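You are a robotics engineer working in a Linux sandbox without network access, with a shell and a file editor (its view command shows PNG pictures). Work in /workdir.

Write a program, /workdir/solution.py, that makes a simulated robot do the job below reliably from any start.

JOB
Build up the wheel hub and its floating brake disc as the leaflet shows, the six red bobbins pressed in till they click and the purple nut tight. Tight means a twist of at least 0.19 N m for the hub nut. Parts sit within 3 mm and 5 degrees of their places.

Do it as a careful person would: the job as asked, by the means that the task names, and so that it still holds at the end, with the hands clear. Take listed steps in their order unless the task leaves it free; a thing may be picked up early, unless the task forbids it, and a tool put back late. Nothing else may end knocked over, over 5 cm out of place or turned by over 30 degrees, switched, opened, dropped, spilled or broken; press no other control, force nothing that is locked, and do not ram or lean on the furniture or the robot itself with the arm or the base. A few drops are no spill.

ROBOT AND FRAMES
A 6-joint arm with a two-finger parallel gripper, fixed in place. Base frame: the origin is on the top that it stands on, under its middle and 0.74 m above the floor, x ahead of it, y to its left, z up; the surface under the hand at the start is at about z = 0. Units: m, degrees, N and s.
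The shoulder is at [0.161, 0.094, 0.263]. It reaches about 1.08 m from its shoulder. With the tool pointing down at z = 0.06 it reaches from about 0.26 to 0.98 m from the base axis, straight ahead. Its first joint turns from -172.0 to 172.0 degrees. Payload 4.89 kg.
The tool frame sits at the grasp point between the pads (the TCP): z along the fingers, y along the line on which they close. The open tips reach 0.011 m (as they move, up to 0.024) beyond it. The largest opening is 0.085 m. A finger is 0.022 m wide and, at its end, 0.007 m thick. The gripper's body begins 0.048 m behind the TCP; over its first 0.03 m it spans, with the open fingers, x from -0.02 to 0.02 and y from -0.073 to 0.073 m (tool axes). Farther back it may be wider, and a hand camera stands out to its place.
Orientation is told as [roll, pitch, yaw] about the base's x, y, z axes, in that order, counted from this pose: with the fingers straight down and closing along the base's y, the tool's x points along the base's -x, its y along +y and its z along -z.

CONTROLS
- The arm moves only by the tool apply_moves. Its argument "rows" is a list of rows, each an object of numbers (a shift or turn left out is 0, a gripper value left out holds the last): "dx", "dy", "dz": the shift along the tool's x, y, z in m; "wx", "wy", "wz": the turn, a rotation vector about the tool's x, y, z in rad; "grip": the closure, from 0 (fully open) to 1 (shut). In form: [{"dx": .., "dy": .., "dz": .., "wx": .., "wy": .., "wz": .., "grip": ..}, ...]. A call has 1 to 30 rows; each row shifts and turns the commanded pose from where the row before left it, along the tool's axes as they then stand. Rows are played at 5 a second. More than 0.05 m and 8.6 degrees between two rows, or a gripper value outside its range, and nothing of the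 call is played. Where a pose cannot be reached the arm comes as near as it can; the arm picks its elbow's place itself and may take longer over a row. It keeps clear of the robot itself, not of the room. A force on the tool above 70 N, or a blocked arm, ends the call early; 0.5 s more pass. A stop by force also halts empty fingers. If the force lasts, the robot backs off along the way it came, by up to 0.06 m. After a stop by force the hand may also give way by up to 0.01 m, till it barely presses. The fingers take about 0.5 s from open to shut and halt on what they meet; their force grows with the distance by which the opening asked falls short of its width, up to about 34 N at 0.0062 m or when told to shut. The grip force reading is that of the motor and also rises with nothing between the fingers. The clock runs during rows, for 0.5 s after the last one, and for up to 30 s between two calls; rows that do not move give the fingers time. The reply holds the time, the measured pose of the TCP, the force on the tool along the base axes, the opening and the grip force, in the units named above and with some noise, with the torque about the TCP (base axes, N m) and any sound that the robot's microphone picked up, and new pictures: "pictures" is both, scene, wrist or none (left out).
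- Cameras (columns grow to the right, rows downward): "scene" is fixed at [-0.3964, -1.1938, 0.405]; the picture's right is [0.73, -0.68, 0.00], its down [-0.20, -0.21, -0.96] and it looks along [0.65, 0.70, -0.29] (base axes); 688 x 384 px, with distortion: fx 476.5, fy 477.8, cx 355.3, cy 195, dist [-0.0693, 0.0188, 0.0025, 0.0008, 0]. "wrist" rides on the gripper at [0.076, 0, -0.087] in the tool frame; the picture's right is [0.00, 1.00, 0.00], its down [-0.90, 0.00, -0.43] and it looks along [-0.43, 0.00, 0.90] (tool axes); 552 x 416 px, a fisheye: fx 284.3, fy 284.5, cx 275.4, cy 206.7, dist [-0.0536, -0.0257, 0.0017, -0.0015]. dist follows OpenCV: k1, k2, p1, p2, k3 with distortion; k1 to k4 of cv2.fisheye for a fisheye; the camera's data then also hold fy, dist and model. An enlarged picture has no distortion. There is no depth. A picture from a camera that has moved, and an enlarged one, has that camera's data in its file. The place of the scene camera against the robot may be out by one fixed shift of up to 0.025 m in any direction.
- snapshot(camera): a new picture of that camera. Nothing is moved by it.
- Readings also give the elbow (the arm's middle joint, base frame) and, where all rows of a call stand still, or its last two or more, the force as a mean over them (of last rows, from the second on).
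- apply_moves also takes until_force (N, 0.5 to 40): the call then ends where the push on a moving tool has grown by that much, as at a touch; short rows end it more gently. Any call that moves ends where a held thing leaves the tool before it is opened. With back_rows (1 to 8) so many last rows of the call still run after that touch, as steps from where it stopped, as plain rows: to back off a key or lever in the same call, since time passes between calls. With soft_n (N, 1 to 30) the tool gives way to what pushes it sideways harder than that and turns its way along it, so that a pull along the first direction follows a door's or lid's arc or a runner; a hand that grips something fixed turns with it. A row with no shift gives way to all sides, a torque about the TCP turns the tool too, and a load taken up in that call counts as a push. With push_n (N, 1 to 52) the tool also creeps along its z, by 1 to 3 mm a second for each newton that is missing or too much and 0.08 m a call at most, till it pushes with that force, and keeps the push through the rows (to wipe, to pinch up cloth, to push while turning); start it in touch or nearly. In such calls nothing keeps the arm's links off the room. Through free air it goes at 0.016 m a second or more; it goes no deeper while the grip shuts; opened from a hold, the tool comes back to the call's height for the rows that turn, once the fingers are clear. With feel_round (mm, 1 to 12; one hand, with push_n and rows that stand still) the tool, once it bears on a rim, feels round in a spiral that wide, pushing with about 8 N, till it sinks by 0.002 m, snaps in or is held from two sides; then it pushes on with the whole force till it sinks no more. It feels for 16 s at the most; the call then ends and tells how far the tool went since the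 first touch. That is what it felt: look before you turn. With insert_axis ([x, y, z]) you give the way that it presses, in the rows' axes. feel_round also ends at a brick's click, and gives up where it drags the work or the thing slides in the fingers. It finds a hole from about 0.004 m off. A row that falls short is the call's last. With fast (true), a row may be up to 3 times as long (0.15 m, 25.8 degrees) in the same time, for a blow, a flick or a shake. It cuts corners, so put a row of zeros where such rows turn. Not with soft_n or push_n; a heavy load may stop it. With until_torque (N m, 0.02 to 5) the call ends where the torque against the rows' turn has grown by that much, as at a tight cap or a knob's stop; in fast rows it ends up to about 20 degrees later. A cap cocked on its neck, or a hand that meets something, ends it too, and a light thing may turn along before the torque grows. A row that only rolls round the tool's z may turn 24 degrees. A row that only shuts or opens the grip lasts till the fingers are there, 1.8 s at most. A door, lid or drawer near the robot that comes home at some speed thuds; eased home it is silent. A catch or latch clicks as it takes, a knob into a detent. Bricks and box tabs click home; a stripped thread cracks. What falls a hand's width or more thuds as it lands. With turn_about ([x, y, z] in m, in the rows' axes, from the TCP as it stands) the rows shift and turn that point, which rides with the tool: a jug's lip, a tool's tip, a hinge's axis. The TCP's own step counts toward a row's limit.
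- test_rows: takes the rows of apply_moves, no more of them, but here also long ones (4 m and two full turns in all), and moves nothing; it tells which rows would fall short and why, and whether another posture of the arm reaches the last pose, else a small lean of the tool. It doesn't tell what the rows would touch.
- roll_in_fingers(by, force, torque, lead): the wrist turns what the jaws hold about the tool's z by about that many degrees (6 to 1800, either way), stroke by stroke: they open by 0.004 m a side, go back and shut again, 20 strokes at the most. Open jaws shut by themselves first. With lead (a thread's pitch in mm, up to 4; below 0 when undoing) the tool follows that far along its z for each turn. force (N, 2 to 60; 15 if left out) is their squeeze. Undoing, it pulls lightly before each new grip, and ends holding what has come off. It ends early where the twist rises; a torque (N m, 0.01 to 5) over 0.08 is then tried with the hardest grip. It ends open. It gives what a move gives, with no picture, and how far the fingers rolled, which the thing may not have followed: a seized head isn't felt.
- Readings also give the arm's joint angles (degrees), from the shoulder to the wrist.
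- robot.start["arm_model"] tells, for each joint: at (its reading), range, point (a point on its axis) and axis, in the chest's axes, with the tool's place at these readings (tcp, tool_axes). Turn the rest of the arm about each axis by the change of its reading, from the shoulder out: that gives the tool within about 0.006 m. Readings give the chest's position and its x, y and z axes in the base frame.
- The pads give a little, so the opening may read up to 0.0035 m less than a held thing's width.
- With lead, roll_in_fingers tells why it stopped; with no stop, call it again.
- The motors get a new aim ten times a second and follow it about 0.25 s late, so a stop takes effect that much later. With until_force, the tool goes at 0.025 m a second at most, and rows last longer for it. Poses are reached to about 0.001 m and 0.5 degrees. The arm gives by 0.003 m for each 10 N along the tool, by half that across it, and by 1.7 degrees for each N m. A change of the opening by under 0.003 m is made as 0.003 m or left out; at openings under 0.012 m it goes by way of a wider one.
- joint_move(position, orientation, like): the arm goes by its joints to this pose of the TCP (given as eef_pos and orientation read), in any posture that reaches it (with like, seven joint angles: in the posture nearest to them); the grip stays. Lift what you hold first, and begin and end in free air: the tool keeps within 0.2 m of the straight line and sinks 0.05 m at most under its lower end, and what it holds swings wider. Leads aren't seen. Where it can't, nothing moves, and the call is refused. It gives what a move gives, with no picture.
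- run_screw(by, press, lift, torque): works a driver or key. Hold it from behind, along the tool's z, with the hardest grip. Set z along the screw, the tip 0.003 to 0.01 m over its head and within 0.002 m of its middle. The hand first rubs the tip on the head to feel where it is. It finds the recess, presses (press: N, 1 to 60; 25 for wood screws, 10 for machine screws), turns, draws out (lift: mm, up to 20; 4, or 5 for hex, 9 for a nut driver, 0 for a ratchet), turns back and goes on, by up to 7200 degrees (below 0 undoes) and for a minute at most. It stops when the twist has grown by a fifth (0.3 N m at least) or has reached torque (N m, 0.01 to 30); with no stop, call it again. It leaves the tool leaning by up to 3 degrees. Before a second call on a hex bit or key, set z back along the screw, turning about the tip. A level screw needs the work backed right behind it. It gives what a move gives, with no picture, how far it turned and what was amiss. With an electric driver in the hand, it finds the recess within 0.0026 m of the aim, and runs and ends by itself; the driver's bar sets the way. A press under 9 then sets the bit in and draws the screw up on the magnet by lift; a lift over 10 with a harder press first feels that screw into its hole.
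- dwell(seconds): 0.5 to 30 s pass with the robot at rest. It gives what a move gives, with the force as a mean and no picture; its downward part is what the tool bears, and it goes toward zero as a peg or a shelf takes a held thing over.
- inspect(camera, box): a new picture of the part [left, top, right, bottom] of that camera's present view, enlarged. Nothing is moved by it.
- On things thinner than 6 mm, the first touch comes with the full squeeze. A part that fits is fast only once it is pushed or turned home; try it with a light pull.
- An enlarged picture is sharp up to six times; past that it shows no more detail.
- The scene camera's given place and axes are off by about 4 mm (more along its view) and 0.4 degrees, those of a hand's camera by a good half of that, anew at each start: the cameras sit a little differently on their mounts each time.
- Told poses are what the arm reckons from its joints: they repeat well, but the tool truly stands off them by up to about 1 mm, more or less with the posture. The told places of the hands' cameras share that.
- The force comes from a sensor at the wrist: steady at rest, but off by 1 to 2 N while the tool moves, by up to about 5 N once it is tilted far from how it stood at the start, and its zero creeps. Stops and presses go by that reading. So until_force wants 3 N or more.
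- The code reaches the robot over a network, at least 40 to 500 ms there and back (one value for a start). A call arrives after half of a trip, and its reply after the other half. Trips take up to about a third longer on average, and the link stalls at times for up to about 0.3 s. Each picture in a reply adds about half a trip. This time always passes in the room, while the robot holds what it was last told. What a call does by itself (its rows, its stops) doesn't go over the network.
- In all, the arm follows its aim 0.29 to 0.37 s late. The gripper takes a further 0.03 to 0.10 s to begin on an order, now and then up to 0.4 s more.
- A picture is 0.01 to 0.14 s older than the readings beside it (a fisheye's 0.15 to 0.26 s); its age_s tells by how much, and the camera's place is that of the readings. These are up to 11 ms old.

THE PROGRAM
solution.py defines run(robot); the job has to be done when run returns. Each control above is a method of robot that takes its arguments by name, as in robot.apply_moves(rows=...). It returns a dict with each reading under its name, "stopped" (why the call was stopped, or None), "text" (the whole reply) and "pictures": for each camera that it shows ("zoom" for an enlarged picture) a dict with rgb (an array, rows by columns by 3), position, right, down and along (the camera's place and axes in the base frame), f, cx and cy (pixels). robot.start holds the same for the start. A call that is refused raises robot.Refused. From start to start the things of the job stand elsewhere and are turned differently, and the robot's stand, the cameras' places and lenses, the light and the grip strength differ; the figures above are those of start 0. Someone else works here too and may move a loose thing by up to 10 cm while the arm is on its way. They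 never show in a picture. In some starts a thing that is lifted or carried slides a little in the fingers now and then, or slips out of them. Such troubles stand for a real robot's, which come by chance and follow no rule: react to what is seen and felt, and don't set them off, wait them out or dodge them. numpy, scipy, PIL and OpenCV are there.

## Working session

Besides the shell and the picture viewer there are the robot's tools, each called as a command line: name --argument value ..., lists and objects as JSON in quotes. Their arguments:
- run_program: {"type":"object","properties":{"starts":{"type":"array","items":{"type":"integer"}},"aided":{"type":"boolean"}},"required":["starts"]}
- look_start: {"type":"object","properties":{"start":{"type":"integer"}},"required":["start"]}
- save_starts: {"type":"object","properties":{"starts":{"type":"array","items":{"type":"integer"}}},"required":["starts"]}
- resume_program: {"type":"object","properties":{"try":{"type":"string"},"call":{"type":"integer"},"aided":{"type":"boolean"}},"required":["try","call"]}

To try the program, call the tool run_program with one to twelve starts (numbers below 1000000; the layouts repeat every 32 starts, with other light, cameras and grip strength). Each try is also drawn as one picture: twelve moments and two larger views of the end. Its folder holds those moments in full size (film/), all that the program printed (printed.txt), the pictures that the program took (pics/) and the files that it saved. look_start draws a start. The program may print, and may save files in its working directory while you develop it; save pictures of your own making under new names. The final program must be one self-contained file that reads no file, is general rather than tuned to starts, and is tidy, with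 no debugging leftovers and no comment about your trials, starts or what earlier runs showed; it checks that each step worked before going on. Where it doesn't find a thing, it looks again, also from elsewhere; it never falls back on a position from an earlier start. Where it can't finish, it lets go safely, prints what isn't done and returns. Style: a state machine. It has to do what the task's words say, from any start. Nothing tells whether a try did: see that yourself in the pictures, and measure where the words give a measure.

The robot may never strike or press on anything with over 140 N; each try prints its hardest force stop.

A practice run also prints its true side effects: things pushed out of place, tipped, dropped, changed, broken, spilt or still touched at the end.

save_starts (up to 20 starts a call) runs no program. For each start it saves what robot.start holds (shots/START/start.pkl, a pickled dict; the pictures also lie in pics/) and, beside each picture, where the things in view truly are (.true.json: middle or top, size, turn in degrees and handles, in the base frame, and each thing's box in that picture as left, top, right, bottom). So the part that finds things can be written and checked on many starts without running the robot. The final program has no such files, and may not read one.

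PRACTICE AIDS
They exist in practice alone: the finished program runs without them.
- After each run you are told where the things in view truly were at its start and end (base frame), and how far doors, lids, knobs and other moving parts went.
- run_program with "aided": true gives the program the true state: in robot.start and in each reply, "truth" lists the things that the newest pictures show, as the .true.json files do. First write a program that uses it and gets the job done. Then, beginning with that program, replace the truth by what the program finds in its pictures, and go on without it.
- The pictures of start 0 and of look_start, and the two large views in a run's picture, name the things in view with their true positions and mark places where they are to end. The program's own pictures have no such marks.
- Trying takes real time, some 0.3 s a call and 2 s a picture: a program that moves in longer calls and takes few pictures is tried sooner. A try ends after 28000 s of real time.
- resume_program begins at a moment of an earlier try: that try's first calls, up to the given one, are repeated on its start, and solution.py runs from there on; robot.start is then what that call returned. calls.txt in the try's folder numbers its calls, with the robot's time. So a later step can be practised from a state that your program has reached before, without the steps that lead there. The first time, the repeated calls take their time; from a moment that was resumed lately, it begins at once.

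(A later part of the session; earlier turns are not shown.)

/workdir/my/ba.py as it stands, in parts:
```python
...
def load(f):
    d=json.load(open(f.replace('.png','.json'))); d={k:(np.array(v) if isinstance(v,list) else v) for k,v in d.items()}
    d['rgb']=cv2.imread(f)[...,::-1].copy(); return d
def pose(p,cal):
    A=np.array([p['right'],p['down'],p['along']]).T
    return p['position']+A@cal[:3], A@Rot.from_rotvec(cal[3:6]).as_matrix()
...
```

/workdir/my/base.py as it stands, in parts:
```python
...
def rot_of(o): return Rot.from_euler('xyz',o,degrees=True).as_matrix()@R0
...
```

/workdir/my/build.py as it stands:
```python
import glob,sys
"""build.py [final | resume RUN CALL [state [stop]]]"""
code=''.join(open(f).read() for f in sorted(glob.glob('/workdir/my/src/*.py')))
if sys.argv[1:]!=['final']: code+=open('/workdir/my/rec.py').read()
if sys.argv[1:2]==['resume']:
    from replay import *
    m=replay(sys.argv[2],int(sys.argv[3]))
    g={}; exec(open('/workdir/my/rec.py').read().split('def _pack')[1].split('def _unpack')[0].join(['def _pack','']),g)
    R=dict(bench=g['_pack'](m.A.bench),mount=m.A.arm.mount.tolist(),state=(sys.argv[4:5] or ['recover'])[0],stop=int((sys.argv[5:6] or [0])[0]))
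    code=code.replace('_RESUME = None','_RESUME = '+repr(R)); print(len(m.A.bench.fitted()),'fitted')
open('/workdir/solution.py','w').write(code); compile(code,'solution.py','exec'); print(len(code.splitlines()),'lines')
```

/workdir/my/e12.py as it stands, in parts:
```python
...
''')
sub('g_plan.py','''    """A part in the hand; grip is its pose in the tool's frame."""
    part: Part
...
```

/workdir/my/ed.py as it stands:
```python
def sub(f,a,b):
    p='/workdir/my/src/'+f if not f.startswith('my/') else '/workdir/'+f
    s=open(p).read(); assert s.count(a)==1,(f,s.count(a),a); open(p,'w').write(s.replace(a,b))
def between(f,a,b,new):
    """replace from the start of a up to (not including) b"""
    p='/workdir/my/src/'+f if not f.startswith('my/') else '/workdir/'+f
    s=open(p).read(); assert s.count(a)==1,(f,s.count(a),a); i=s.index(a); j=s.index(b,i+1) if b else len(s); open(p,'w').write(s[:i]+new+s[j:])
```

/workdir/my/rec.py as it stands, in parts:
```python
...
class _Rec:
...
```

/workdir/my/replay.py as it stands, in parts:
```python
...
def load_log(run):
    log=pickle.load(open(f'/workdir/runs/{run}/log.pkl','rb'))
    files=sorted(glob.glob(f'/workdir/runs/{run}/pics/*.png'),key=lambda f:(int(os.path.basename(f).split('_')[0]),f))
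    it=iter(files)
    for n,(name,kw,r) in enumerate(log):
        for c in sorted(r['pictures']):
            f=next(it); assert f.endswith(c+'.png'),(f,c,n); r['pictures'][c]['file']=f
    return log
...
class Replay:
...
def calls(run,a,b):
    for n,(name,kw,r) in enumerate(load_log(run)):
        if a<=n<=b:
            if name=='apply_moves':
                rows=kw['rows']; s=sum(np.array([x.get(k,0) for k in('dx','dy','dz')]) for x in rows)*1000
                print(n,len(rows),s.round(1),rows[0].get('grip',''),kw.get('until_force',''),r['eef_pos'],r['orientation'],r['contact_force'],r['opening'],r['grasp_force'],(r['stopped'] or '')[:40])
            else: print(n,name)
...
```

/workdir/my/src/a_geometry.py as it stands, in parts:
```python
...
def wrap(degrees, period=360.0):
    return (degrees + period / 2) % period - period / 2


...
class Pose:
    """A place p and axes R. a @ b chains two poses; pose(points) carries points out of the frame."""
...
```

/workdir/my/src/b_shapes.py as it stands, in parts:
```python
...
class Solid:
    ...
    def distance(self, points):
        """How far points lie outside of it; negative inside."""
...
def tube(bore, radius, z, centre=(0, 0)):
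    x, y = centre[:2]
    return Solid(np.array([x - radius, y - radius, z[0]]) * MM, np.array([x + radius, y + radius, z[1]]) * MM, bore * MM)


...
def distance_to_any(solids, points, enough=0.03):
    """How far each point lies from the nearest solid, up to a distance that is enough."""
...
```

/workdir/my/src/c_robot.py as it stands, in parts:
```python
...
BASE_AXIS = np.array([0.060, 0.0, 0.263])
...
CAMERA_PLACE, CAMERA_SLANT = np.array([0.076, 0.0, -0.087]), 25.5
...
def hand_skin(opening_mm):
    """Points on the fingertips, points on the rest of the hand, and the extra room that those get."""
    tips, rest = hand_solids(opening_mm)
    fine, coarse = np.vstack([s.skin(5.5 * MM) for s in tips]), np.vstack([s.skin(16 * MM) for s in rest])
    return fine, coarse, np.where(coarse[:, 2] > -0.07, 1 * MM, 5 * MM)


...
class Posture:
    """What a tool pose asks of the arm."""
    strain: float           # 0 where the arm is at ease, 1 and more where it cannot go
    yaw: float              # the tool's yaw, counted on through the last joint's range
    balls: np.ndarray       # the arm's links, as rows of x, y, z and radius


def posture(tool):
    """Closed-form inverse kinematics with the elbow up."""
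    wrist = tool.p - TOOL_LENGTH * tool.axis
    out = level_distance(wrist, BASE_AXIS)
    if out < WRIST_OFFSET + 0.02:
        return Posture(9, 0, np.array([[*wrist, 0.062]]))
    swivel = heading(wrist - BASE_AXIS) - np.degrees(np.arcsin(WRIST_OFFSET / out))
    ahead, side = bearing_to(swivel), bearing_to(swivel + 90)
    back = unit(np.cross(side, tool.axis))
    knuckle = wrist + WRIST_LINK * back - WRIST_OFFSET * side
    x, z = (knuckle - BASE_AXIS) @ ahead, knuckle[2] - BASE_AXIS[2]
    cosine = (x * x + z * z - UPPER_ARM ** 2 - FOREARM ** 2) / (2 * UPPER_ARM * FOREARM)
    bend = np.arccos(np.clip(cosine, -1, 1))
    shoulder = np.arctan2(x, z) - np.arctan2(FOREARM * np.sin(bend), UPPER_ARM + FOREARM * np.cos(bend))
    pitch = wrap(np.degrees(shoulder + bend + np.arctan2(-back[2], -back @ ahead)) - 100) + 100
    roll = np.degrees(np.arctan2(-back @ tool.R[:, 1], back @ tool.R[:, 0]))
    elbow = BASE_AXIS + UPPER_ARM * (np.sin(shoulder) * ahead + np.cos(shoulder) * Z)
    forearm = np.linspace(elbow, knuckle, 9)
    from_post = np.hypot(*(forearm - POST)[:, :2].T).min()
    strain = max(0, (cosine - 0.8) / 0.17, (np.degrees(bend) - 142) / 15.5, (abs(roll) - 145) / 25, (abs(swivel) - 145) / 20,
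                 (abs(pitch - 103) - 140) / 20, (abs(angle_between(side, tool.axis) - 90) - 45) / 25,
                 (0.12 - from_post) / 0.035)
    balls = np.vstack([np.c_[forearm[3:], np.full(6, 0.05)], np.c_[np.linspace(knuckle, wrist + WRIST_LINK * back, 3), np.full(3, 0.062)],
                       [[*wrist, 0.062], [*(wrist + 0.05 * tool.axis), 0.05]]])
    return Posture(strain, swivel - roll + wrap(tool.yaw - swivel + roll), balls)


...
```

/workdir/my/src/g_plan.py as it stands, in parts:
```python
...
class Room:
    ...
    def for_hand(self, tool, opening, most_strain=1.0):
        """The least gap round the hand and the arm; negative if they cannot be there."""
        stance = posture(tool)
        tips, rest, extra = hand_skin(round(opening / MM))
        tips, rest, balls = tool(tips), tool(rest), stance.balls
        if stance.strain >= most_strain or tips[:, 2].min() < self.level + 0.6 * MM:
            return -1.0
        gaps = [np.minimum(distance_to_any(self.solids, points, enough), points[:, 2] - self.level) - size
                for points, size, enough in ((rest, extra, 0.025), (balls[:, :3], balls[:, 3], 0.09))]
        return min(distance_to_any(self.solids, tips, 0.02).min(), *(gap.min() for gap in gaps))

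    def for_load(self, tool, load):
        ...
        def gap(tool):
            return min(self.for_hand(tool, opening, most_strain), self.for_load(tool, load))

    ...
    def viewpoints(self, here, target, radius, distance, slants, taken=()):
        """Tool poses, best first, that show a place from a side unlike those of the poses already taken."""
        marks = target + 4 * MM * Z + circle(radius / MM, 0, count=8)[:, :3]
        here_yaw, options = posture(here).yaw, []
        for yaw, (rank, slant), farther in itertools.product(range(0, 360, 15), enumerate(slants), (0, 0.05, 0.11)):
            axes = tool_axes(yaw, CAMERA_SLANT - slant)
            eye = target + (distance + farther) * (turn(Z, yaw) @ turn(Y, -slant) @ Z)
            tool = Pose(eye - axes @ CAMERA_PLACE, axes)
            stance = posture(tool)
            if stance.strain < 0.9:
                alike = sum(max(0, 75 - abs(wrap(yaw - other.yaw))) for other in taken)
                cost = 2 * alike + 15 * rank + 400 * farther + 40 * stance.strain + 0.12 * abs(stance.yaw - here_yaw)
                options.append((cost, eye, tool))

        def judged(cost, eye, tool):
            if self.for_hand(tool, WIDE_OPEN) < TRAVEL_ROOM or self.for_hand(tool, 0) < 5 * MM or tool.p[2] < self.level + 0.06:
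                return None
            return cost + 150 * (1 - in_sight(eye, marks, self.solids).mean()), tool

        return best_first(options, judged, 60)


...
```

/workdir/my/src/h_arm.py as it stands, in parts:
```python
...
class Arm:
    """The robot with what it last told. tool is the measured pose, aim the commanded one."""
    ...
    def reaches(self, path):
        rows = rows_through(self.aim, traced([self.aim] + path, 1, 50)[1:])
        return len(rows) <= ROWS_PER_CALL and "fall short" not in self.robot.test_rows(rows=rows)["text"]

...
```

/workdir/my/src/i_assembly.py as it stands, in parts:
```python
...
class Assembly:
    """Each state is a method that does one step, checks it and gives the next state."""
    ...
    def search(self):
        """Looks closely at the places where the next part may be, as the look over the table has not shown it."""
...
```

run_program --starts '[3,9,19,25,26,31]' --aided true

```text
start 3: the program ran to its end; ended at 1540 s after 837 calls; force stops 0; side effects: none; picture: runs/023_start3/film.png
truly, at the start (base frame, m): disc carrier middle [0.64, -0.17, 0.01], turned -25.0 degrees; floating brake disc middle [0.302, 0.087, 0.024], turned -44.0 degrees; toothed ring middle [0.666, -0.415, 0.005], turned 175.0 degrees; wheel bearing middle [0.393, -0.376, 0.005], turned 12.0 degrees; bearing spacer middle [0.743, -0.27, 0.008], turned 55.0 degrees; wheel bearing middle [0.782, -0.448, 0.005], turned 69.0 degrees; disc bobbin middle [0.261, -0.21, 0.01], turned -92.0 degrees; disc bobbin middle [0.432, -0.004, 0.01], turned -42.0 degrees; disc bobbin middle [0.527, -0.042, 0.018], turned -13.0 degrees; disc bobbin middle [0.525, -0.371, 0.01], turned -147.0 degrees; disc bobbin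 middle [0.627, -0.326, 0.01], turned -104.0 degrees; disc bobbin middle [0.516, -0.233, 0.01], turned 99.0 degrees; hub nut middle [0.948, -0.238, 0.006], turned 142.0 degrees; bobbin board middle [0.382, -0.198, 0.009], turned -45.0 degrees
truly, at the end (base frame, m): disc carrier middle [0.488, -0.092, 0.046], turned -45.0 degrees; floating brake disc middle [0.488, -0.092, 0.043], turned -45.0 degrees; toothed ring middle [0.488, -0.092, 0.06], turned 178.0 degrees; wheel bearing middle [0.488, -0.092, 0.069], turned 14.0 degrees; bearing spacer middle [0.488, -0.092, 0.082], turned 55.0 degrees; wheel bearing middle [0.488, -0.092, 0.094], turned 89.0 degrees; disc bobbin middle [0.427, -0.108, 0.045], turned -3.0 degrees; disc bobbin middle [0.443, -0.048, 0.045], turned -134.0 degrees; disc bobbin middle [0.504, -0.031, 0.045], turned -10.0 degrees; disc bobbin middle [0.549, -0.075, 0.045], turned -147.0 degrees; disc bobbin middle [0.472, -0.153, 0.045], turned -93.0 degrees; disc bobbin middle [0.533, -0.136, 0.045], turned 99.0 degrees; hub nut middle [0.488, -0.092, 0.106], turned 154.0 degrees; bobbin board middle [0.382, -0.198, 0.009], turned -45.0 degrees; disc rest middle [0.302, 0.087, 0.011], turned -52.0 degrees; leaflet middle [0.671, 0.091, 0.133], turned -45.0 degrees
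survey: the arm did not get through (it fell short) | survey: the arm did not get through (it fell short) | pick: the spacer slipped out of the fingers | The hub is built up: all six bobbins have clicked and the nu

start 9: the program ran to its end; ended at 1584 s after 688 calls; force stops 0; side effects: none; picture: runs/023_start9/film.png
truly, at the start (base frame, m): disc carrier middle [0.68, -0.204, 0.01], turned -96.0 degrees; floating brake disc middle [0.334, 0.109, 0.024], turned -64.0 degrees; toothed ring middle [0.442, -0.033, 0.005], turned -33.0 degrees; wheel bearing middle [0.475, -0.394, 0.005], turned 144.0 degrees; bearing spacer middle [0.729, -0.383, 0.008], turned 159.0 degrees; wheel bearing middle [0.636, -0.477, 0.005], turned -68.0 degrees; disc bobbin middle [0.357, -0.297, 0.01], turned 2.0 degrees; disc bobbin middle [0.482, -0.392, 0.008], turned -27.0 degrees; disc bobbin middle [0.379, -0.226, 0.01], turned 87.0 degrees; disc bobbin middle [0.306, -0.279, 0.01], turned -101.0 degrees; disc bobbin middle [0.556, -0.023, 0.018], turned 120.0 degrees; disc bobbin middle [0.647, -0.015, 0.01], turned -101.0 degrees; hub nut middle [1.008, -0.222, 0.006], turned -108.0 degrees; bobbin board middle [0.453, -0.198, 0.009], turned -45.0 degrees
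truly, at the end (base frame, m): disc carrier middle [0.559, -0.092, 0.046], turned -45.0 degrees; floating brake disc middle [0.559, -0.092, 0.043], turned 15.0 degrees; toothed ring middle [0.559, -0.092, 0.06], turned -39.0 degrees; wheel bearing middle [0.559, -0.092, 0.069], turned 144.0 degrees; bearing spacer middle [0.558, -0.092, 0.082], turned 158.0 degrees; wheel bearing middle [0.559, -0.092, 0.094], turned -70.0 degrees; disc bobbin middle [0.543, -0.153, 0.045], turned 32.0 degrees; disc bobbin middle [0.603, -0.136, 0.045], turned -31.0 degrees; disc bobbin middle [0.498, -0.109, 0.045], turned 88.0 degrees; disc bobbin middle [0.619, -0.075, 0.045], turned -96.0 degrees; disc bobbin middle [0.514, -0.048, 0.045], turned 120.0 degrees; disc bobbin middle [0.575, -0.031, 0.045], turned -115.0 degrees; hub nut middle [0.559, -0.092, 0.106], turned -101.0 degrees; leaflet middle [0.777, 0.049, 0.133], turned -45.0 degrees; bobbin board middle [0.453, -0.198, 0.009], turned -45.0 degrees; disc rest middle [0.335, 0.109, 0.011], turned -72.0 degrees
The hub is built up: all six bobbins have clicked and the nu

start 19: the program ran to its end; ended at 1192 s after 643 calls; force stops 0; side effects: none; picture: runs/023_start19/film.png
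truly, at the start (base frame, m): disc carrier middle [0.724, -0.256, 0.01], turned 136.0 degrees; floating brake disc middle [0.3, 0.099, 0.024], turned -40.0 degrees; toothed ring middle [0.84, -0.074, 0.005], turned -122.0 degrees; wheel bearing middle [0.419, -0.435, 0.005], turned -49.0 degrees; bearing spacer middle [0.735, -0.453, 0.008], turned -33.0 degrees; wheel bearing middle [0.935, -0.184, 0.005], turned 148.0 degrees; disc bobbin middle [0.34, -0.363, 0.01], turned -7.0 degrees; disc bobbin middle [0.584, -0.273, 0.01], turned 89.0 degrees; disc bobbin middle [0.38, -0.029, 0.01], turned -173.0 degrees; disc bobbin middle [0.605, -0.206, 0.01], turned -16.0 degrees; disc bobbin middle [0.635, -0.444, 0.01], turned -74.0 degrees; disc bobbin middle [0.672, -0.162, 0.01], turned 71.0 degrees; hub nut middle [0.833, -0.384, 0.006], turned -76.0 degrees; bobbin board middle [0.417, -0.233, 0.009], turned -45.0 degrees
truly, at the end (base frame, m): disc carrier middle [0.523, -0.127, 0.046], turned -165.0 degrees; floating brake disc middle [0.524, -0.127, 0.043], turned 14.0 degrees; toothed ring middle [0.524, -0.127, 0.06], turned -128.0 degrees; wheel bearing middle [0.523, -0.128, 0.069], turned -51.0 degrees; bearing spacer middle [0.523, -0.127, 0.082], turned -33.0 degrees; wheel bearing middle [0.523, -0.128, 0.094], turned 149.0 degrees; disc bobbin middle [0.54, -0.066, 0.045], turned 7.0 degrees; disc bobbin middle [0.568, -0.172, 0.045], turned 89.0 degrees; disc bobbin middle [0.462, -0.143, 0.045], turned -172.0 degrees; disc bobbin middle [0.507, -0.188, 0.045], turned -17.0 degrees; disc bobbin middle [0.479, -0.082, 0.045], turned -75.0 degrees; disc bobbin middle [0.584, -0.111, 0.045], turned 70.0 degrees; hub nut middle [0.523, -0.127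, 0.106], turned -73.0 degrees; bobbin board middle [0.417, -0.233, 0.009], turned -45.0 degrees
The hub is built up: all six bobbins have clicked and the nu

start 25: the program ran to its end; ended at 1261 s after 688 calls; force stops 0; side effects: none; picture: runs/023_start25/film.png
truly, at the start (base frame, m): disc carrier middle [0.703, 0.421, 0.01], turned 81.0 degrees; floating brake disc middle [0.1, 0.256, 0.024], turned 11.0 degrees; toothed ring middle [0.313, 0.017, 0.005], turned -118.0 degrees; wheel bearing middle [0.875, 0.226, 0.005], turned -108.0 degrees; bearing spacer middle [0.747, 0.27, 0.008], turned -118.0 degrees; wheel bearing middle [0.543, -0.027, 0.005], turned -124.0 degrees; disc bobbin middle [0.419, 0.223, 0.018], turned 72.0 degrees; disc bobbin middle [0.505, 0.084, 0.01], turned -11.0 degrees; disc bobbin middle [0.618, 0.258, 0.01], turned -40.0 degrees; disc bobbin middle [0.317, 0.277, 0.01], turned -175.0 degrees; disc bobbin middle [0.244, 0.075, 0.01], turned 93.0 degrees; disc bobbin middle [0.464, 0.264, 0.018], turned 77.0 degrees; hub nut middle [0.838, 0.33, 0.006], turned 19.0 degrees; leaflet middle [0.375, 0.51, 0.133], turned 1.0 degrees; disc rest middle [0.1, 0.256, 0.011], turned 3.0 degrees; bobbin board middle [0.41, 0.13, 0.009], turned 0.0 degrees
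truly, at the end (base frame, m): disc carrier middle [0.41, 0.28, 0.046], turned 119.0 degrees; floating brake disc middle [0.41, 0.28, 0.043], turned -1.0 degrees; toothed ring middle [0.41, 0.28, 0.06], turned -110.0 degrees; wheel bearing middle [0.41, 0.28, 0.094], turned -105.0 degrees; bearing spacer middle [0.41, 0.28, 0.082], turned -118.0 degrees; wheel bearing middle [0.41, 0.281, 0.069], turned -124.0 degrees; disc bobbin middle [0.442, 0.334, 0.045], turned 72.0 degrees; disc bobbin middle [0.378, 0.226, 0.045], turned -10.0 degrees; disc bobbin middle [0.441, 0.225, 0.045], turned -40.0 degrees; disc bobbin middle [0.347, 0.281, 0.045], turned -176.0 degrees; disc bobbin middle [0.379, 0.335, 0.045], turned 93.0 degrees; disc bobbin middle [0.473, 0.279, 0.045], turned 56.0 degrees; hub nut middle [0.41, 0.28, 0.106], turned 20.0 degrees; leaflet middle [0.375, 0.51, 0.133], turned 1.0 degrees; bobbin board middle [0.41, 0.13, 0.009], turned 0.0 degrees; disc rest middle [0.1, 0.256, 0.011], turned 3.0 degrees
The hub is built up: all six bobbins have clicked and the nu

start 26: the program ran to its end; ended at 1532 s after 807 calls; force stops 0; side effects: none; picture: runs/023_start26/film.png
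truly, at the start (base frame, m): disc carrier middle [0.725, -0.173, 0.01], turned -31.0 degrees; floating brake disc middle [0.286, 0.117, 0.024], turned -53.0 degrees; toothed ring middle [0.802, -0.325, 0.005], turned -140.0 degrees; wheel bearing middle [0.46, -0.303, 0.005], turned -140.0 degrees; bearing spacer middle [0.864, -0.092, 0.008], turned -31.0 degrees; wheel bearing middle [0.557, -0.486, 0.005], turned -47.0 degrees; disc bobbin middle [0.408, -0.042, 0.008], turned 42.0 degrees; disc bobbin middle [0.635, -0.024, 0.01], turned 25.0 degrees; disc bobbin middle [0.594, -0.133, 0.01], turned -26.0 degrees; disc bobbin middle [0.464, -0.035, 0.018], turned 32.0 degrees; disc bobbin middle [0.608, -0.303, 0.01], turned -125.0 degrees; disc bobbin middle [0.61, -0.211, 0.01], turned -109.0 degrees; hub nut middle [0.978, -0.187, 0.006], turned -18.0 degrees; bobbin board middle [0.417, -0.163, 0.009], turned -45.0 degrees
truly, at the end (base frame, m): disc carrier middle [0.523, -0.057, 0.046], turned -45.0 degrees; floating brake disc middle [0.523, -0.057, 0.043], turned 15.0 degrees; toothed ring middle [0.524, -0.056, 0.06], turned -146.0 degrees; wheel bearing middle [0.523, -0.057, 0.069], turned -137.0 degrees; bearing spacer middle [0.523, -0.057, 0.082], turned -31.0 degrees; wheel bearing middle [0.524, -0.056, 0.094], turned -45.0 degrees; disc bobbin middle [0.462, -0.073, 0.045], turned 74.0 degrees; disc bobbin middle [0.479, -0.012, 0.045], turned 70.0 degrees; disc bobbin middle [0.584, -0.041, 0.045], turned 4.0 degrees; disc bobbin middle [0.54, 0.004, 0.045], turned 32.0 degrees; disc bobbin middle [0.507, -0.118, 0.045], turned -93.0 degrees; disc bobbin middle [0.568, -0.101, 0.045], turned -109.0 degrees; hub nut middle [0.523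, -0.057, 0.106], turned -13.0 degrees; leaflet middle [0.706, 0.126, 0.133], turned -45.0 degrees; bobbin board middle [0.417, -0.163, 0.009], turned -45.0 degrees; disc rest middle [0.286, 0.117, 0.011], turned -61.0 degrees
pick: the brake disc slipped out of the fingers | pick: the brake disc slipped out of the fingers | The hub is built up: all six bobbins have clicked and the nu

start 31: the program ran to its end; ended at 1260 s after 662 calls; force stops 0; side effects: none; picture: runs/023_start31/film.png
truly, at the start (base frame, m): disc carrier middle [0.327, -0.638, 0.01], turned -99.0 degrees; floating brake disc middle [0.272, -0.173, 0.024], turned -111.0 degrees; toothed ring middle [0.116, -0.785, 0.005], turned 11.0 degrees; wheel bearing middle [0.104, -0.691, 0.005], turned 60.0 degrees; bearing spacer middle [0.12, -0.907, 0.008], turned 22.0 degrees; wheel bearing middle [0.284, -0.903, 0.005], turned 105.0 degrees; disc bobbin middle [0.185, -0.473, 0.01], turned -166.0 degrees; disc bobbin middle [0.319, -0.347, 0.01], turned -19.0 degrees; disc bobbin middle [0.371, -0.484, 0.008], turned -99.0 degrees; disc bobbin middle [0.365, -0.337, 0.01], turned 49.0 degrees; disc bobbin middle [-0.009, -0.406, 0.01], turned -167.0 degrees; disc bobbin middle [0.322, -0.749, 0.01], turned -73.0 degrees; hub nut middle [0.551, -0.86, 0.006], turned -80.0 degrees; bobbin board middle [0.13, -0.46, 0.009], turned -90.0 degrees; disc rest middle [0.272, -0.173, 0.011], turned -119.0 degrees; leaflet middle [0.539, -0.46, 0.133], turned -90.0 degrees
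truly, at the end (base frame, m): disc carrier middle [0.28, -0.46, 0.046], turned -89.0 degrees; floating brake disc middle [0.28, -0.46, 0.043], turned -29.0 degrees; toothed ring middle [0.28, -0.46, 0.06], turned 15.0 degrees; wheel bearing middle [0.28, -0.46, 0.069], turned 60.0 degrees; bearing spacer middle [0.28, -0.46, 0.082], turned 21.0 degrees; wheel bearing middle [0.28, -0.46, 0.094], turned 106.0 degrees; disc bobbin middle [0.226, -0.492, 0.045], turned -166.0 degrees; disc bobbin middle [0.334, -0.428, 0.045], turned -33.0 degrees; disc bobbin middle [0.281, -0.523, 0.045], turned -101.0 degrees; disc bobbin middle [0.279, -0.397, 0.045], turned 50.0 degrees; disc bobbin middle [0.225, -0.429, 0.045], turned -166.0 degrees; disc bobbin middle [0.335, -0.491, 0.045], turned -73.0 degrees; hub nut middle [0.28, -0.46, 0.106], turned -71.0 degrees; leaflet middle [0.539, -0.46, 0.133], turned -90.0 degrees; bobbin board middle [0.13, -0.46, 0.009], turned -90.0 degrees; disc rest middle [0.272, -0.173, 0.011], turned -119.0 degrees
The hub is built up: all six bobbins have clicked and the nu
```

```bash
cd /workdir && cat > my/health.py <<'EOF'
"""health.py GLOB: near-misses in tries with the recorder."""
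import sys,glob,re,pickle,numpy as np
for d in sorted(sum((glob.glob('/workdir/runs/'+g) for g in sys.argv[1:]),[])):
    t=open(d+'/dev.txt').read().splitlines(); L=pickle.load(open(d+'/log.pkl','rb'))
    st=[(int(l.split()[0][1:]),l.split()[2],' '.join(l.split()[3:])[:4]) for l in t if l[:1]=='#']
    def at(n): return ([s for s in st if s[0]<n] or [(0,'','')])[-1]
    big=[f"#{n}{at(n)[1][:4]}.{at(n)[2]}{np.linalg.norm(r['contact_force']):.0f}" for n,(a,k,r) in enumerate(L) if a=='apply_moves' and np.linalg.norm(r['contact_force'])>12 and at(n)[1]!='press']
    low=[l.split()[0]+'.'+l.split()[1]+l.split('s=')[1][1:4] for l in t if ' s=' in l and float(l.split('s=')[1][:4])<0.56]
    c=lambda s:sum(x[1]==s for x in st)
    snaps=sum('snap' in l for l in t)
    press=max([r['contact_force'][2] for n,(a,k,r) in enumerate(L) if a=='apply_moves' and at(n)[1]=='press'] or [0])
    rolls=[(r['stopped'] or '-')[:0]+('T' if 'torque' in (r['stopped'] or '') else '-') for a,k,r in L if a=='roll_in_fingers']
    print(d.split('/')[-1],f"low{c('lower')} park{c('park')} press{c('press')}/{snaps}@{press:.0f} roll{''.join(rolls)} surv{c('survey')} srch{c('search')}",'F:',*big,'fit:',*low)
EOF
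python3 my/health.py '021*' '023*'; grep -n -B3 -A4 "did not get through" runs/023_start3/dev.txt | cut -c1-140; python3 - <<'EOF'
import pickle
L=pickle.load(open('/workdir/runs/023_start3/log.pkl','rb'))
print([r['text'][:420] for a,k,r in L if a=='roll_in_fingers'][-1]); print([r['stopped'] for a,k,r in L if a=='roll_in_fingers'][-1]); print([r['text'][-260:] for a,k,r in L if a=='roll_in_fingers'][-1])
EOF
```

```text
021_start3 low2 park0 press0/0@0 roll surv7 srch0 F: #86lowe.bobb30 #87lowe.bobb29 fit: rec.bobb.54
021_start4 low17 park0 press6/6@26 roll-T surv1 srch0 F: fit:
021_start6 low18 park0 press6/6@28 roll-T surv4 srch1 F: #181surv.brak47 fit:
021_start8 low19 park0 press6/6@29 roll-T surv2 srch0 F: fit:
023_start19 low17 park1 press6/6@33 roll-T surv1 srch0 F: fit:
023_start25 low13 park5 press6/6@26 roll-T surv1 srch0 F: fit:
023_start26 low15 park6 press6/6@31 roll-T surv3 srch0 F: #254surv.brak35 fit: ref.carr.50
023_start3 low18 park3 press6/6@27 roll-T surv4 srch0 F: fit:
023_start31 low15 park5 press6/6@26 roll-T surv1 srch0 F: fit:
023_start9 low14 park6 press6/6@32 roll-T surv1 srch0 F: fit:
1-#0 0s seek_hub 
2-#4 5s survey 
3:Hitch in survey: the arm did not get through (it fell short)
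4-#14 21s recover 
5-#14 21s survey 
6:Hitch in survey: the arm did not get through (it fell short)
7-#32 32s recover 
8-#32 32s survey 
9-#61 65s calibrate 
10-   hub (489.8,-92.4,-0.8)y44.6t0.0 mount [ 1.6  3.9 -4.4] [ 0.09 -0.18  0.23]
time: 1520.0
eef_pos: [0.4885, -0.0928, 0.1247]
orientation: [0.7, 0.6, -39.5]
contact_force: [-0.6, 0.2, 0.2]
mean force: [-0.4, 0.11, 0.05]
moment: [-0.05, -0.12, 0.01]
opening: 0.0735
grasp_force: 0.0
joint angles: [-30.5, 11.1, 0.0, 131.8, 142.4, 89.2, 9.1]
elbow: [0.1339, -0.0349, 0.68]
chest position: [0.0001, 0.0001, 0.2629]
chest axes: [[1.0, 0.0, 0.0], [0.0, 1.0, 0.0], [0.0, 0.0, 1.0]]
fingers rolled: 387.0

the twist at the wrist rose to the torque asked for
 0.0, 131.8, 142.4, 89.2, 9.1]
elbow: [0.1339, -0.0349, 0.68]
chest position: [0.0001, 0.0001, 0.2629]
chest axes: [[1.0, 0.0, 0.0], [0.0, 1.0, 0.0], [0.0, 0.0, 1.0]]
fingers rolled: 387.0
strokes: 5
stopped: the twist at the wrist rose to the torque asked for
```

```bash
cd /workdir && cat > my/t.py <<'EOF'
from replay import *
def show(run,a,b):
    L=pickle.load(open(f'/workdir/runs/{run}/log.pkl','rb')); print(run)
    for n in range(a,b+1):
        name,kw,r=L[n]
        if name=='apply_moves': print(n,len(kw['rows']),r['eef_pos'],r['orientation'],r['contact_force'],r['moment'],r['opening'],r['joint angles'],(r['stopped'] or '')[:60],[l[:150] for l in r['text'].splitlines() if l.startswith(('heard','note','row'))])
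        elif name=='test_rows': print(n,'test',r['text'][:90].replace('\n',' '))
show('021_start6',177,183); show('023_start26',250,256); show('023_start3',5,14)
EOF
python3 my/t.py; grep -B6 -A10 "^Hitch" runs/023_start26/dev.txt | grep -v leaflet | cut -c1-130 | head -34
```

```text
021_start6
177 7 [0.371, -0.3974, 0.2246] [3.9, -0.1, 34.6] [-0.3, 0.0, -0.6] [0.02, -0.03, 0.01] 0.0 [-67.0, 9.8, 0.0, 112.5, 118.4, 90.7, -101.6]  []
178 test every row is in reach
179 30 [0.2342, -0.1813, 0.2709] [1.1, 4.4, -137.3] [-0.1, 0.0, 0.0] [0.0, -0.01, 0.02] 0.0 [-83.3, -40.9, 0.0, 141.1, 98.5, 85.8, 54.1]  []
180 15 [0.2008, -0.1286, 0.2818] [0.2, 5.5, -179.7] [-0.1, 0.1, 0.2] [0.0, 0.0, 0.0] 0.0 [-97.8, -62.2, 0.0, 143.0, 80.2, 84.6, 81.9]  []
181 1 [0.1992, -0.1386, 0.2875] [-2.1, 5.4, -179.0] [-1.1, -45.5, 12.1] [1.74, 0.05, 0.49] 0.0808 [-97.0, -57.1, 0.0, 141.3, 81.3, 85.0, 81.8]  []
183 test every row is in reach
023_start26
250 test would fall short: row 1 (row 1: the arm would meet the robot's body; short by 0.014 m and 
251 test would fall short: row 1 (row 1: the arm would meet the robot's body; short by 0.014 m and 
252 test every row is in reach
253 11 [0.2526, 0.0251, 0.2813] [0.0, 5.5, -120.0] [0.2, 0.3, 0.2] [-0.05, 0.03, 0.0] 0.0 [-46.1, -59.8, 0.0, 142.7, 81.4, 84.8, 73.8]  []
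254 1 [0.2591, 0.0207, 0.2838] [-0.9, 5.4, -120.3] [30.4, -17.7, 3.3] [0.42, 0.89, -0.13] 0.082 [-44.9, -56.6, 0.0, 141.9, 83.1, 85.0, 75.3]  []
256 test every row is in reach
023_start3
5 test would fall short: row 4 (row 4: the arm would meet the robot's body; short by 0.014 m and 
6 test would fall short: row 4 (row 4: the arm would meet the robot's body; short by 0.014 m and 
7 test would fall short: row 4 (row 4: the arm would meet the robot's body; short by 0.014 m and 
8 test every row is in reach
9 30 [0.2542, -0.0749, 0.2828] [0.2, 5.4, -176.9] [0.9, 0.1, 0.4] [-0.01, 0.11, 0.01] 0.0853 [-69.3, -57.8, 0.0, 143.2, 87.2, 84.9, 107.7]  []
10 5 [0.2543, -0.0749, 0.2829] [0.2, 5.4, -176.9] [0.7, -0.2, 0.2] [0.04, 0.07, 0.01] 0.0853 [-69.3, -57.8, 0.0, 143.2, 87.2, 84.9, 107.7]  []
11 4 [0.2543, -0.0749, 0.2829] [0.2, 5.4, -176.9] [0.8, 0.0, 0.2] [0.01, 0.09, 0.01] 0.0853 [-69.3, -57.8, 0.0, 143.2, 87.2, 84.9, 107.7]  []
13 test every row is in reach
14 15 [0.3972, 0.2015, 0.2821] [0.0, 5.2, -132.0] [0.0, 0.1, 0.1] [-0.02, -0.01, 0.01] 0.0853 [8.7, -15.3, 0.0, 128.9, 117.6, 86.7, 140.8]  []
#198 386s examine brake disc
   rec brak (523.3,-57.1,43.4)y75.3t1.7 d=[0.8,0.0,-2.3] a=1.6 s=0.89 err=[0.3,-0.1,-0.6]
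#205 395s approach brake disc
   fit lean 2 yaw 75 open 40 cost 12
   ref brak (523.5,-57.4,43.4)y75.0t1.7 d=[0.1,-0.3,0.0] a=0.0 s=0.85 err=[0.5,-0.4,-0.6]
      #212 p=[0.6095, -0.079, 0.1364] F=[-0.3, -0.3, 0.0] M=[0.03, -0.04, 0.02] stopped in row 14: the held thing left the tool; t
Hitch in pick: the brake disc slipped out of the fingers
#213 410s recover brake disc
#214 415s survey brake disc
#233 441s take_stock brake disc
   brak[505,-53,41] bobb[692,-341,0] bobb[606,-305,0] bobb[610,-213,0] bobb[876,-213,0] bobb[466,111,0] bobb[330,-291,0] toot[802,
#233 441s examine brake disc
   rec brak (504.5,-51.4,43.3)y14.6t2.9 d=[-0.4,1.1,2.0] a=2.9 s=0.74 err=[-1.6,-0.4,0.3]
#239 459s approach brake disc
   fit lean 3 yaw -105 open 40 cost 0
   ref brak (504.7,-50.9,43.3)y14.3t2.9 d=[0.3,0.5,0.0] a=0.0 s=0.78 err=[-1.4,0.1,0.3]
      #246 p=[0.4205, -0.0262, 0.1358] F=[0.2, 0.8, 0.0] M=[-0.12, 0.04, 0.0] stopped in row 14: the held thing left the tool; the
Hitch in pick: the brake disc slipped out of the fingers
#247 476s recover brake disc
#248 480s survey brake disc
#270 506s take_stock brake disc
   brak[525,-53,41] bobb[692,-339,0] bobb[874,-213,0] bobb[610,-211,0] bobb[606,-301,0] bobb[466,115,0] bobb[330,-287,0] toot[800,
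#270 506s examine brake disc
   rec brak (525.3,-54.0,43.9)y14.9t2.5 d=[0.1,-1.3,2.6] a=2.5 s=0.81 err=[-1.7,0.0,-0.1]
#276 525s approach brake disc
   fit lean 3 yaw -45 open 40 cost 4
   ref brak (525.4,-54.1,43.9)y15.2t2.5 d=[0.2,-0.1,0.0] a=0.0 s=0.77 err=[-1.5,-0.1,-0.1]
```

```bash
cd /workdir && grep -n "" runs/023_start26/dev.txt | sed -n '/examine carrier/,/#205/p' | cut -c1-150 | tail -22;  python3 - <<'EOF'
import sys; sys.path.insert(0,'my')
from replay import *
calls('023_start26',183,198); calls('023_start26',208,213); calls('023_start26',244,246)
EOF
```

```text
50:#152 303s carry carrier
51:   ref carr (522.3,-55.6,121.8)y-45.1t0.5 d=[0.1,0.7,1.1] a=0.2 s=0.73 err=[-0.6,0.3,0.3]
52:#155 309s lower carrier
53:      #160 p=[0.5226, -0.0571, 0.0684] F=[0.4, 1.6, -2.2] M=[-0.13, 0.06, 0.03] stopped in row 6: the force on the tool changed by as much as was a
54:   left at (522.8,-56.9,37.9)y-45.1t0.1 goal (522.3,-56.9,36.3)y-45.0t0.0
55:#162 324s examine carrier
56:   rec carr (522.3,-56.7,35.3)y-45.1t0.7 d=[-0.5,0.2,-2.6] a=0.8 s=0.84 err=[-0.6,0.4,-1.2]
57:#169 332s examine brake disc
58:   rec brak (285.0,116.8,22.0)y7.1t0.3 d=[0.5,-1.3,-0.4] a=0.3 s=0.81 err=[-1.0,-0.2,-0.0]
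59:#175 342s approach brake disc
60:   fit lean 0 yaw -53 open 40 cost 0
61:   ref brak (284.6,116.5,22.0)y7.2t0.0 d=[-0.4,-0.3,0.0] a=0.0 s=0.89 err=[-1.4,-0.5,-0.0]
62:#183 359s carry brake disc
63:   ref brak (520.0,-57.2,120.5)y74.6t0.8 d=[-1.0,-0.2,-1.2] a=0.8 s=0.93 err=[-2.0,-0.3,0.5]
64:#188 369s lower brake disc
65:   ref brak (522.7,-57.0,51.7)y75.2t0.4 d=[-0.2,0.1,-0.1] a=0.1 s=0.96 err=[-1.3,-1.1,0.7]
66:   sight [0. 0. 0.]
67:      #196 p=[0.5004, 0.0277, 0.0569] F=[-0.6, 1.1, -3.1] M=[0.16, 0.11, -0.01] stopped in row 6: the force on the tool changed by as much as was a
68:   left at (522.5,-57.1,45.7)y75.3t0.3 goal (522.3,-56.9,41.3)y74.9t0.0
69:#198 386s examine brake disc
70:   rec brak (523.3,-57.1,43.4)y75.3t1.7 d=[0.8,0.0,-2.3] a=1.6 s=0.89 err=[0.3,-0.1,-0.6]
71:#205 395s approach brake disc
183 11 [ -0.6  -2.8 -35. ]   [0.3535, 0.1691, 0.0694] [-4.1, -0.2, -52.8] [-0.1, 0.3, -5.3] 0.0244 39.4 
184 test_rows
185 9 [ -0.3  -6.2 -86.9]   [0.3538, 0.1689, 0.1561] [-4.1, -0.2, -52.8] [-0.4, 0.1, -4.9] 0.0244 39.2 
186 29 [-175.5  -74.6   28.8]   [0.4987, 0.0277, 0.1334] [-4.2, 0.2, 14.7] [-0.4, 0.4, -4.7] 0.0244 40.1 
187 inspect
188 snapshot
189 3 [-1.3  0.   0.8]   [0.5008, 0.0276, 0.1325] [-4.8, -0.3, 15.2] [0.1, 0.0, -4.5] 0.0244 39.8 
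190 21 [ 0.6  5.7 67.9]  7 [0.5008, 0.0277, 0.0638] [-4.8, -0.3, 15.2] [-0.3, 0.3, -4.9] 0.0244 39.7 
191 inspect
192 snapshot
193 3 [ 0.3  0.2 -0.5]   [0.5007, 0.0277, 0.0641] [-4.8, -0.3, 15.2] [-0.4, 0.4, -5.1] 0.0244 39.9 
194 5 [0.  0.4 4.7]  7 [0.5006, 0.0279, 0.0595] [-4.8, -0.3, 15.2] [-0.3, 0.2, -4.6] 0.0244 40.0 
195 4 [0.  0.2 2.6]  7 [0.5009, 0.0274, 0.0579] [-5.1, -0.2, 15.3] [0.6, -0.7, -0.6] 0.0244 40.0 
196 13 [0.6 1.2 6.4]  5 [0.5004, 0.0277, 0.0569] [-5.4, 0.0, 15.3] [-0.6, 1.1, -3.1] 0.0244 40.2 stopped in row 6: the force on the tool 
197 1 [0 0 0] 0.525  [0.5005, 0.0274, 0.0572] [-4.9, -0.5, 15.3] [-0.1, 0.2, 0.1] 0.0409 0.0 
198 7 [ -0.6  -6.4 -75.6]   [0.5005, 0.0276, 0.1334] [-4.9, -0.5, 15.3] [-0.1, 0.4, -0.4] 0.0409 0.0 
208 9 [-33.8 -83.4 110. ]   [0.6092, -0.0781, 0.095] [1.1, 1.7, 75.5] [-0.2, 0.4, 0.2] 0.0403 0.0 
209 inspect
210 14 [ 0.4  0.3 40.9]  5 [0.608, -0.079, 0.0536] [1.1, 1.7, 75.5] [-0.5, 0.3, 0.2] 0.0403 0.0 
211 1 [0 0 0] 1.0  [0.6077, -0.0788, 0.0538] [1.0, 1.8, 75.4] [-2.0, 0.9, 0.4] 0.0244 40.2 
212 14 [  2.    5.8 -82.1]   [0.6095, -0.079, 0.1364] [4.7, 1.8, 75.4] [-0.3, -0.3, 0.0] 0.0 30.0 stopped in row 14: the held thing left t
213 dwell
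244 14 [-0.5  0.2 41.3]  5 [0.4198, -0.0277, 0.0518] [2.9, -0.1, -105.4] [0.3, 0.6, -0.2] 0.0403 0.0 
245 1 [0 0 0] 1.0  [0.4213, -0.0281, 0.0522] [3.1, 0.0, -105.4] [5.9, -0.2, -0.4] 0.0241 40.1 
246 14 [  1.   10.  -83.6]   [0.4205, -0.0262, 0.1358] [6.9, -0.1, -105.3] [0.2, 0.8, 0.0] 0.0 29.5 stopped in row 14: the held thing left t
```

```bash
cd /workdir && grep -h -B1 "sight \[0. 0. 0.\]" runs/02[13]*/dev.txt | grep ref | awk '{print $2}' | sort | uniq -c; grep -h -B1 "sight" runs/02[13]*/dev.txt | grep ref | awk '{print $2}' | sort | uniq -c; grep -h -A3 "lower brake" runs/02[13]*/dev.txt | grep -E "sight|left" | cut -c1-100 | head -30; cat > solution.py <<'EOF'
def run(robot):
    print(robot.start['opening'], robot.start['stopped'], robot.start['contact_force'], robot.start['eef_pos'])
    r = robot.dwell(seconds=2); print(r['opening'], r['contact_force'])
EOF
```

```text
      1 bobb
      2 brak
     64 bobb
     10 brak
   sight [-0.53  0.34  0.  ]
   sight [-0.85  0.29  0.  ]
   sight [-1.21  0.12  0.  ]
   sight [-0.36 -0.18  0.  ]
   sight [ 0.16 -0.29  0.  ]
   sight [0. 0. 0.]
   sight [0. 0. 0.]
   sight [-1.29  0.3   0.  ]
   sight [-0.71  0.27  0.  ]
   sight [ 0.34 -0.38  0.  ]
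```

resume_program --try "023_start26" --call 212

```text
start 26: the program ran to its end; ended at 412 s after 1 calls; force stops 0; side effects: none; picture: runs/024_start26/film.png
truly, at the start (base frame, m): disc carrier middle [0.725, -0.173, 0.01], turned -31.0 degrees; floating brake disc middle [0.286, 0.117, 0.024], turned -53.0 degrees; toothed ring middle [0.802, -0.325, 0.005], turned -140.0 degrees; wheel bearing middle [0.46, -0.303, 0.005], turned -140.0 degrees; bearing spacer middle [0.864, -0.092, 0.008], turned -31.0 degrees; wheel bearing middle [0.557, -0.486, 0.005], turned -47.0 degrees; disc bobbin middle [0.408, -0.042, 0.008], turned 42.0 degrees; disc bobbin middle [0.635, -0.024, 0.01], turned 25.0 degrees; disc bobbin middle [0.594, -0.133, 0.01], turned -26.0 degrees; disc bobbin middle [0.464, -0.035, 0.018], turned 32.0 degrees; disc bobbin middle [0.608, -0.303, 0.01], turned -125.0 degrees; disc bobbin middle [0.61, -0.211, 0.01], turned -109.0 degrees; hub nut middle [0.978, -0.187, 0.006], turned -18.0 degrees; bobbin board middle [0.417, -0.163, 0.009], turned -45.0 degrees
truly, at the end (base frame, m): disc carrier middle [0.523, -0.057, 0.046], turned -45.0 degrees; floating brake disc middle [0.506, -0.051, 0.045], turned 15.0 degrees; toothed ring middle [0.802, -0.325, 0.005], turned -140.0 degrees; wheel bearing middle [0.46, -0.303, 0.005], turned -140.0 degrees; bearing spacer middle [0.864, -0.092, 0.008], turned -31.0 degrees; wheel bearing middle [0.557, -0.486, 0.005], turned -47.0 degrees; disc bobbin middle [0.334, -0.291, 0.008], turned 43.0 degrees; disc bobbin middle [0.877, -0.212, 0.01], turned 24.0 degrees; disc bobbin middle [0.693, -0.339, 0.01], turned -26.0 degrees; disc bobbin middle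 [0.467, 0.113, 0.01], turned 32.0 degrees; disc bobbin middle [0.608, -0.303, 0.01], turned -125.0 degrees; disc bobbin middle [0.61, -0.211, 0.01], turned -109.0 degrees; hub nut middle [0.978, -0.187, 0.006], turned -18.0 degrees; leaflet middle [0.706, 0.126, 0.133], turned -45.0 degrees; bobbin board middle [0.417, -0.163, 0.009], turned -45.0 degrees; disc rest middle [0.286, 0.117, 0.011], turned -61.0 degrees
0.0 stopped in row 14: the held thing left the tool; the commanded pose is now the measured one [-0.3, -0.3, 0.0] [0.6092, -0.079, 0.1365]
0.0 [0.0, 0.1, 0.1]
```

```bash
cd /workdir && python3 my/build.py && cat >> solution.py <<'EOF'

def run(robot):
    s = dict(robot.dwell(seconds=0.5)); s['pictures'] = robot.snapshot(camera='wrist')['pictures']; robot.start = s
    arm = Arm(robot); out = []
    rows = _pk.load(open('/workdir/runs/023_start26/log.pkl', 'rb'))[212][1]['rows']
    for row in rows:
        r = robot.apply_moves(rows=[row])
        out.append(f"{r['eef_pos'][2]*1000:.0f}:F{r['contact_force']}o{r['opening']*1000:.1f}".replace(', ', ','))
    print(' '.join(out))
EOF
```

```text
1910 lines
```

resume_program --try "023_start26" --call 211

```text
start 26: the program ran to its end; ended at 420 s after 16 calls; force stops 0; side effects: none; picture: runs/025_start26/film.png
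truly, at the start (base frame, m): disc carrier middle [0.725, -0.173, 0.01], turned -31.0 degrees; floating brake disc middle [0.286, 0.117, 0.024], turned -53.0 degrees; toothed ring middle [0.802, -0.325, 0.005], turned -140.0 degrees; wheel bearing middle [0.46, -0.303, 0.005], turned -140.0 degrees; bearing spacer middle [0.864, -0.092, 0.008], turned -31.0 degrees; wheel bearing middle [0.557, -0.486, 0.005], turned -47.0 degrees; disc bobbin middle [0.408, -0.042, 0.008], turned 42.0 degrees; disc bobbin middle [0.635, -0.024, 0.01], turned 25.0 degrees; disc bobbin middle [0.594, -0.133, 0.01], turned -26.0 degrees; disc bobbin middle [0.464, -0.035, 0.018], turned 32.0 degrees; disc bobbin middle [0.608, -0.303, 0.01], turned -125.0 degrees; disc bobbin middle [0.61, -0.211, 0.01], turned -109.0 degrees; hub nut middle [0.978, -0.187, 0.006], turned -18.0 degrees; bobbin board middle [0.417, -0.163, 0.009], turned -45.0 degrees
truly, at the end (base frame, m): disc carrier middle [0.523, -0.057, 0.046], turned -45.0 degrees; floating brake disc middle [0.511, -0.051, 0.046], turned 16.0 degrees; toothed ring middle [0.802, -0.325, 0.005], turned -140.0 degrees; wheel bearing middle [0.46, -0.303, 0.005], turned -140.0 degrees; bearing spacer middle [0.864, -0.092, 0.008], turned -31.0 degrees; wheel bearing middle [0.557, -0.486, 0.005], turned -47.0 degrees; disc bobbin middle [0.334, -0.291, 0.008], turned 43.0 degrees; disc bobbin middle [0.877, -0.212, 0.01], turned 24.0 degrees; disc bobbin middle [0.693, -0.339, 0.01], turned -26.0 degrees; disc bobbin middle [0.467, 0.113, 0.01], turned 32.0 degrees; disc bobbin middle [0.608, -0.303, 0.01], turned -125.0 degrees; disc bobbin middle [0.61, -0.211, 0.01], turned -109.0 degrees; hub nut middle [0.978, -0.187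, 0.006], turned -18.0 degrees; leaflet middle [0.706, 0.126, 0.133], turned -45.0 degrees; bobbin board middle [0.417, -0.163, 0.009], turned -45.0 degrees; disc rest middle [0.286, 0.117, 0.011], turned -61.0 degrees
54:F[-1.6,0.6,-3.1]o24.4 56:F[-0.5,0.7,-4.1]o24.4 57:F[-1.2,1.2,-4.8]o24.4 58:F[-0.9,0.7,-5.1]o24.4 62:F[-1.5,1.5,-5.4]o24.4 73:F[-1.6,2.2,-4.8]o24.4 88:F[-0.7,0.7,-3.4]o24.4 106:F[-1.1,-0.1,-2.4]o24.1 121:F[-1.9,1.1,-1.9]o23.2 132:F[-2.1,1.2,-0.6]o22.7 136:F[-0.3,0.2,-0.4]o0.0 136:F[-0.4,0.3,0.0]o0.0 136:F[-0.3,0.6,-0.3]o0.0 136:F[-0.1,0.4,-0.4]o0.0
```

```bash
cd /workdir && cat > my/e13.py <<'EOF'
from ed import *
sub('c_robot.py','''    balls: np.ndarray       # the arm's links, as rows of x, y, z and radius
''','''    balls: np.ndarray       # the forearm and the wrist, as rows of x, y, z and radius
    shoulder: list          # solids round the shoulder, which the hand could touch
''')
sub('c_robot.py','return Posture(9, 0, np.array([[*wrist, 0.062]]))','return Posture(9, 0, np.array([[*wrist, 0.062]]), [])')
sub('c_robot.py','''    return Posture(strain, swivel - roll + wrap(tool.yaw - swivel + roll), balls)''','''    housing = SHOULDER.at(Pose(BASE_AXIS, np.array([Z, ahead, side]).T))
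    return Posture(strain, swivel - roll + wrap(tool.yaw - swivel + roll), balls, [housing])''')
sub('c_robot.py','''CAMERA_PLACE, ''','''SHOULDER = tube(0, 75, (0, 232))
CAMERA_PLACE, ''')
sub('g_plan.py','''        gaps = [np.minimum(distance_to_any(self.solids, points, enough), points[:, 2] - self.level) - size
                for points, size, enough in ((rest, extra, 0.025), (balls[:, :3], balls[:, 3], 0.09))]
        return min(distance_to_any(self.solids, tips, 0.02).min(), *(gap.min() for gap in gaps))
''','''        near_hand = self.solids + [stance.shoulder]
        gaps = [np.minimum(distance_to_any(solids, points, enough), points[:, 2] - self.level) - size
                for solids, points, size, enough in ((near_hand, rest, extra, 0.025), (self.solids, balls[:, :3], balls[:, 3], 0.09))]
        return min(distance_to_any(near_hand, tips, 0.02).min(), *(gap.min() for gap in gaps))
''')
sub('c_robot.py',"    shoulder: list          # solids round the shoulder, which the hand could touch","    shoulder: Solid         # its housing, which the hand could touch")
sub('c_robot.py',"0.062]]), [])","0.062]]), SHOULDER)")
sub('c_robot.py',"balls, [housing])","balls, housing)")
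EOF
python3 my/e13.py; cat > my/t.py <<'EOF'
from replay import *
for p,o in (([0.2526,0.0251,0.2813],[0,5.5,-120]),([0.2008,-0.1286,0.2818],[0.2,5.5,-179.7]),([0.2543,-0.0749,0.2829],[0.2,5.4,-176.9]),([.27,-.1,.06],[0,0,0])):
    t=Pose(p,rot_of(o)); tips,rest,e=hand_skin(85); print(round(posture(t).shoulder.distance(t(np.vstack([tips,rest]))).min()*1000,1))
out=[]
for run in sys.argv[1:]:
    t=open(f'runs/{run}/dev.txt').read(); n=int(re.search(r'#(\d+) \S+ lower brake',t)[1])+8
    src=open(f'runs/{run}/solution.py').read()
    m=types.ModuleType('rp'); sys.modules['rp']=m; exec(compile(src,'rp.py','exec'),m.__dict__)
    f=m.fit_shape
    def w(views,shape,pose,play,solids=(),*a,**k):
        r=f(views,shape,pose,play,solids,*a,**k)
        if k.get('windows')==(1.5,0.9,0.6): out.append((run,[(v.rgb,v.told.p,v.told.R,v.focal,v.centre,v.model,v.dist,v.tool.p,v.tool.R,v.opening,v.mount.copy()) for v in views],pose.p,pose.R,[(s.low,s.high,s.bore,s.pose.p,s.pose.R) for s in solids],r[1]))
        return r
    m.fit_shape=w
    with contextlib.redirect_stdout(io.StringIO()):
        try: m.Assembly(m._Rec(Replay(load_log(run),n))).run()
        except End: pass
pickle.dump(out,open(f'my/sight_{sys.argv[1]}.pkl','wb')); print([(o[0],round(o[-1],2)) for o in out])
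EOF
python3 my/t.py 023_start26 023_start3 023_start9 & python3 my/t.py 023_start19 023_start25 023_start31 | tail -1; wait
```

```text
[('023_start19', np.float64(0.67)), ('023_start25', np.float64(0.69)), ('023_start31', np.float64(0.76))]
-13.9
-21.3
2.1
77.9
[('023_start26', np.float64(0.42)), ('023_start3', np.float64(0.87)), ('023_start9', np.float64(0.62))]
```

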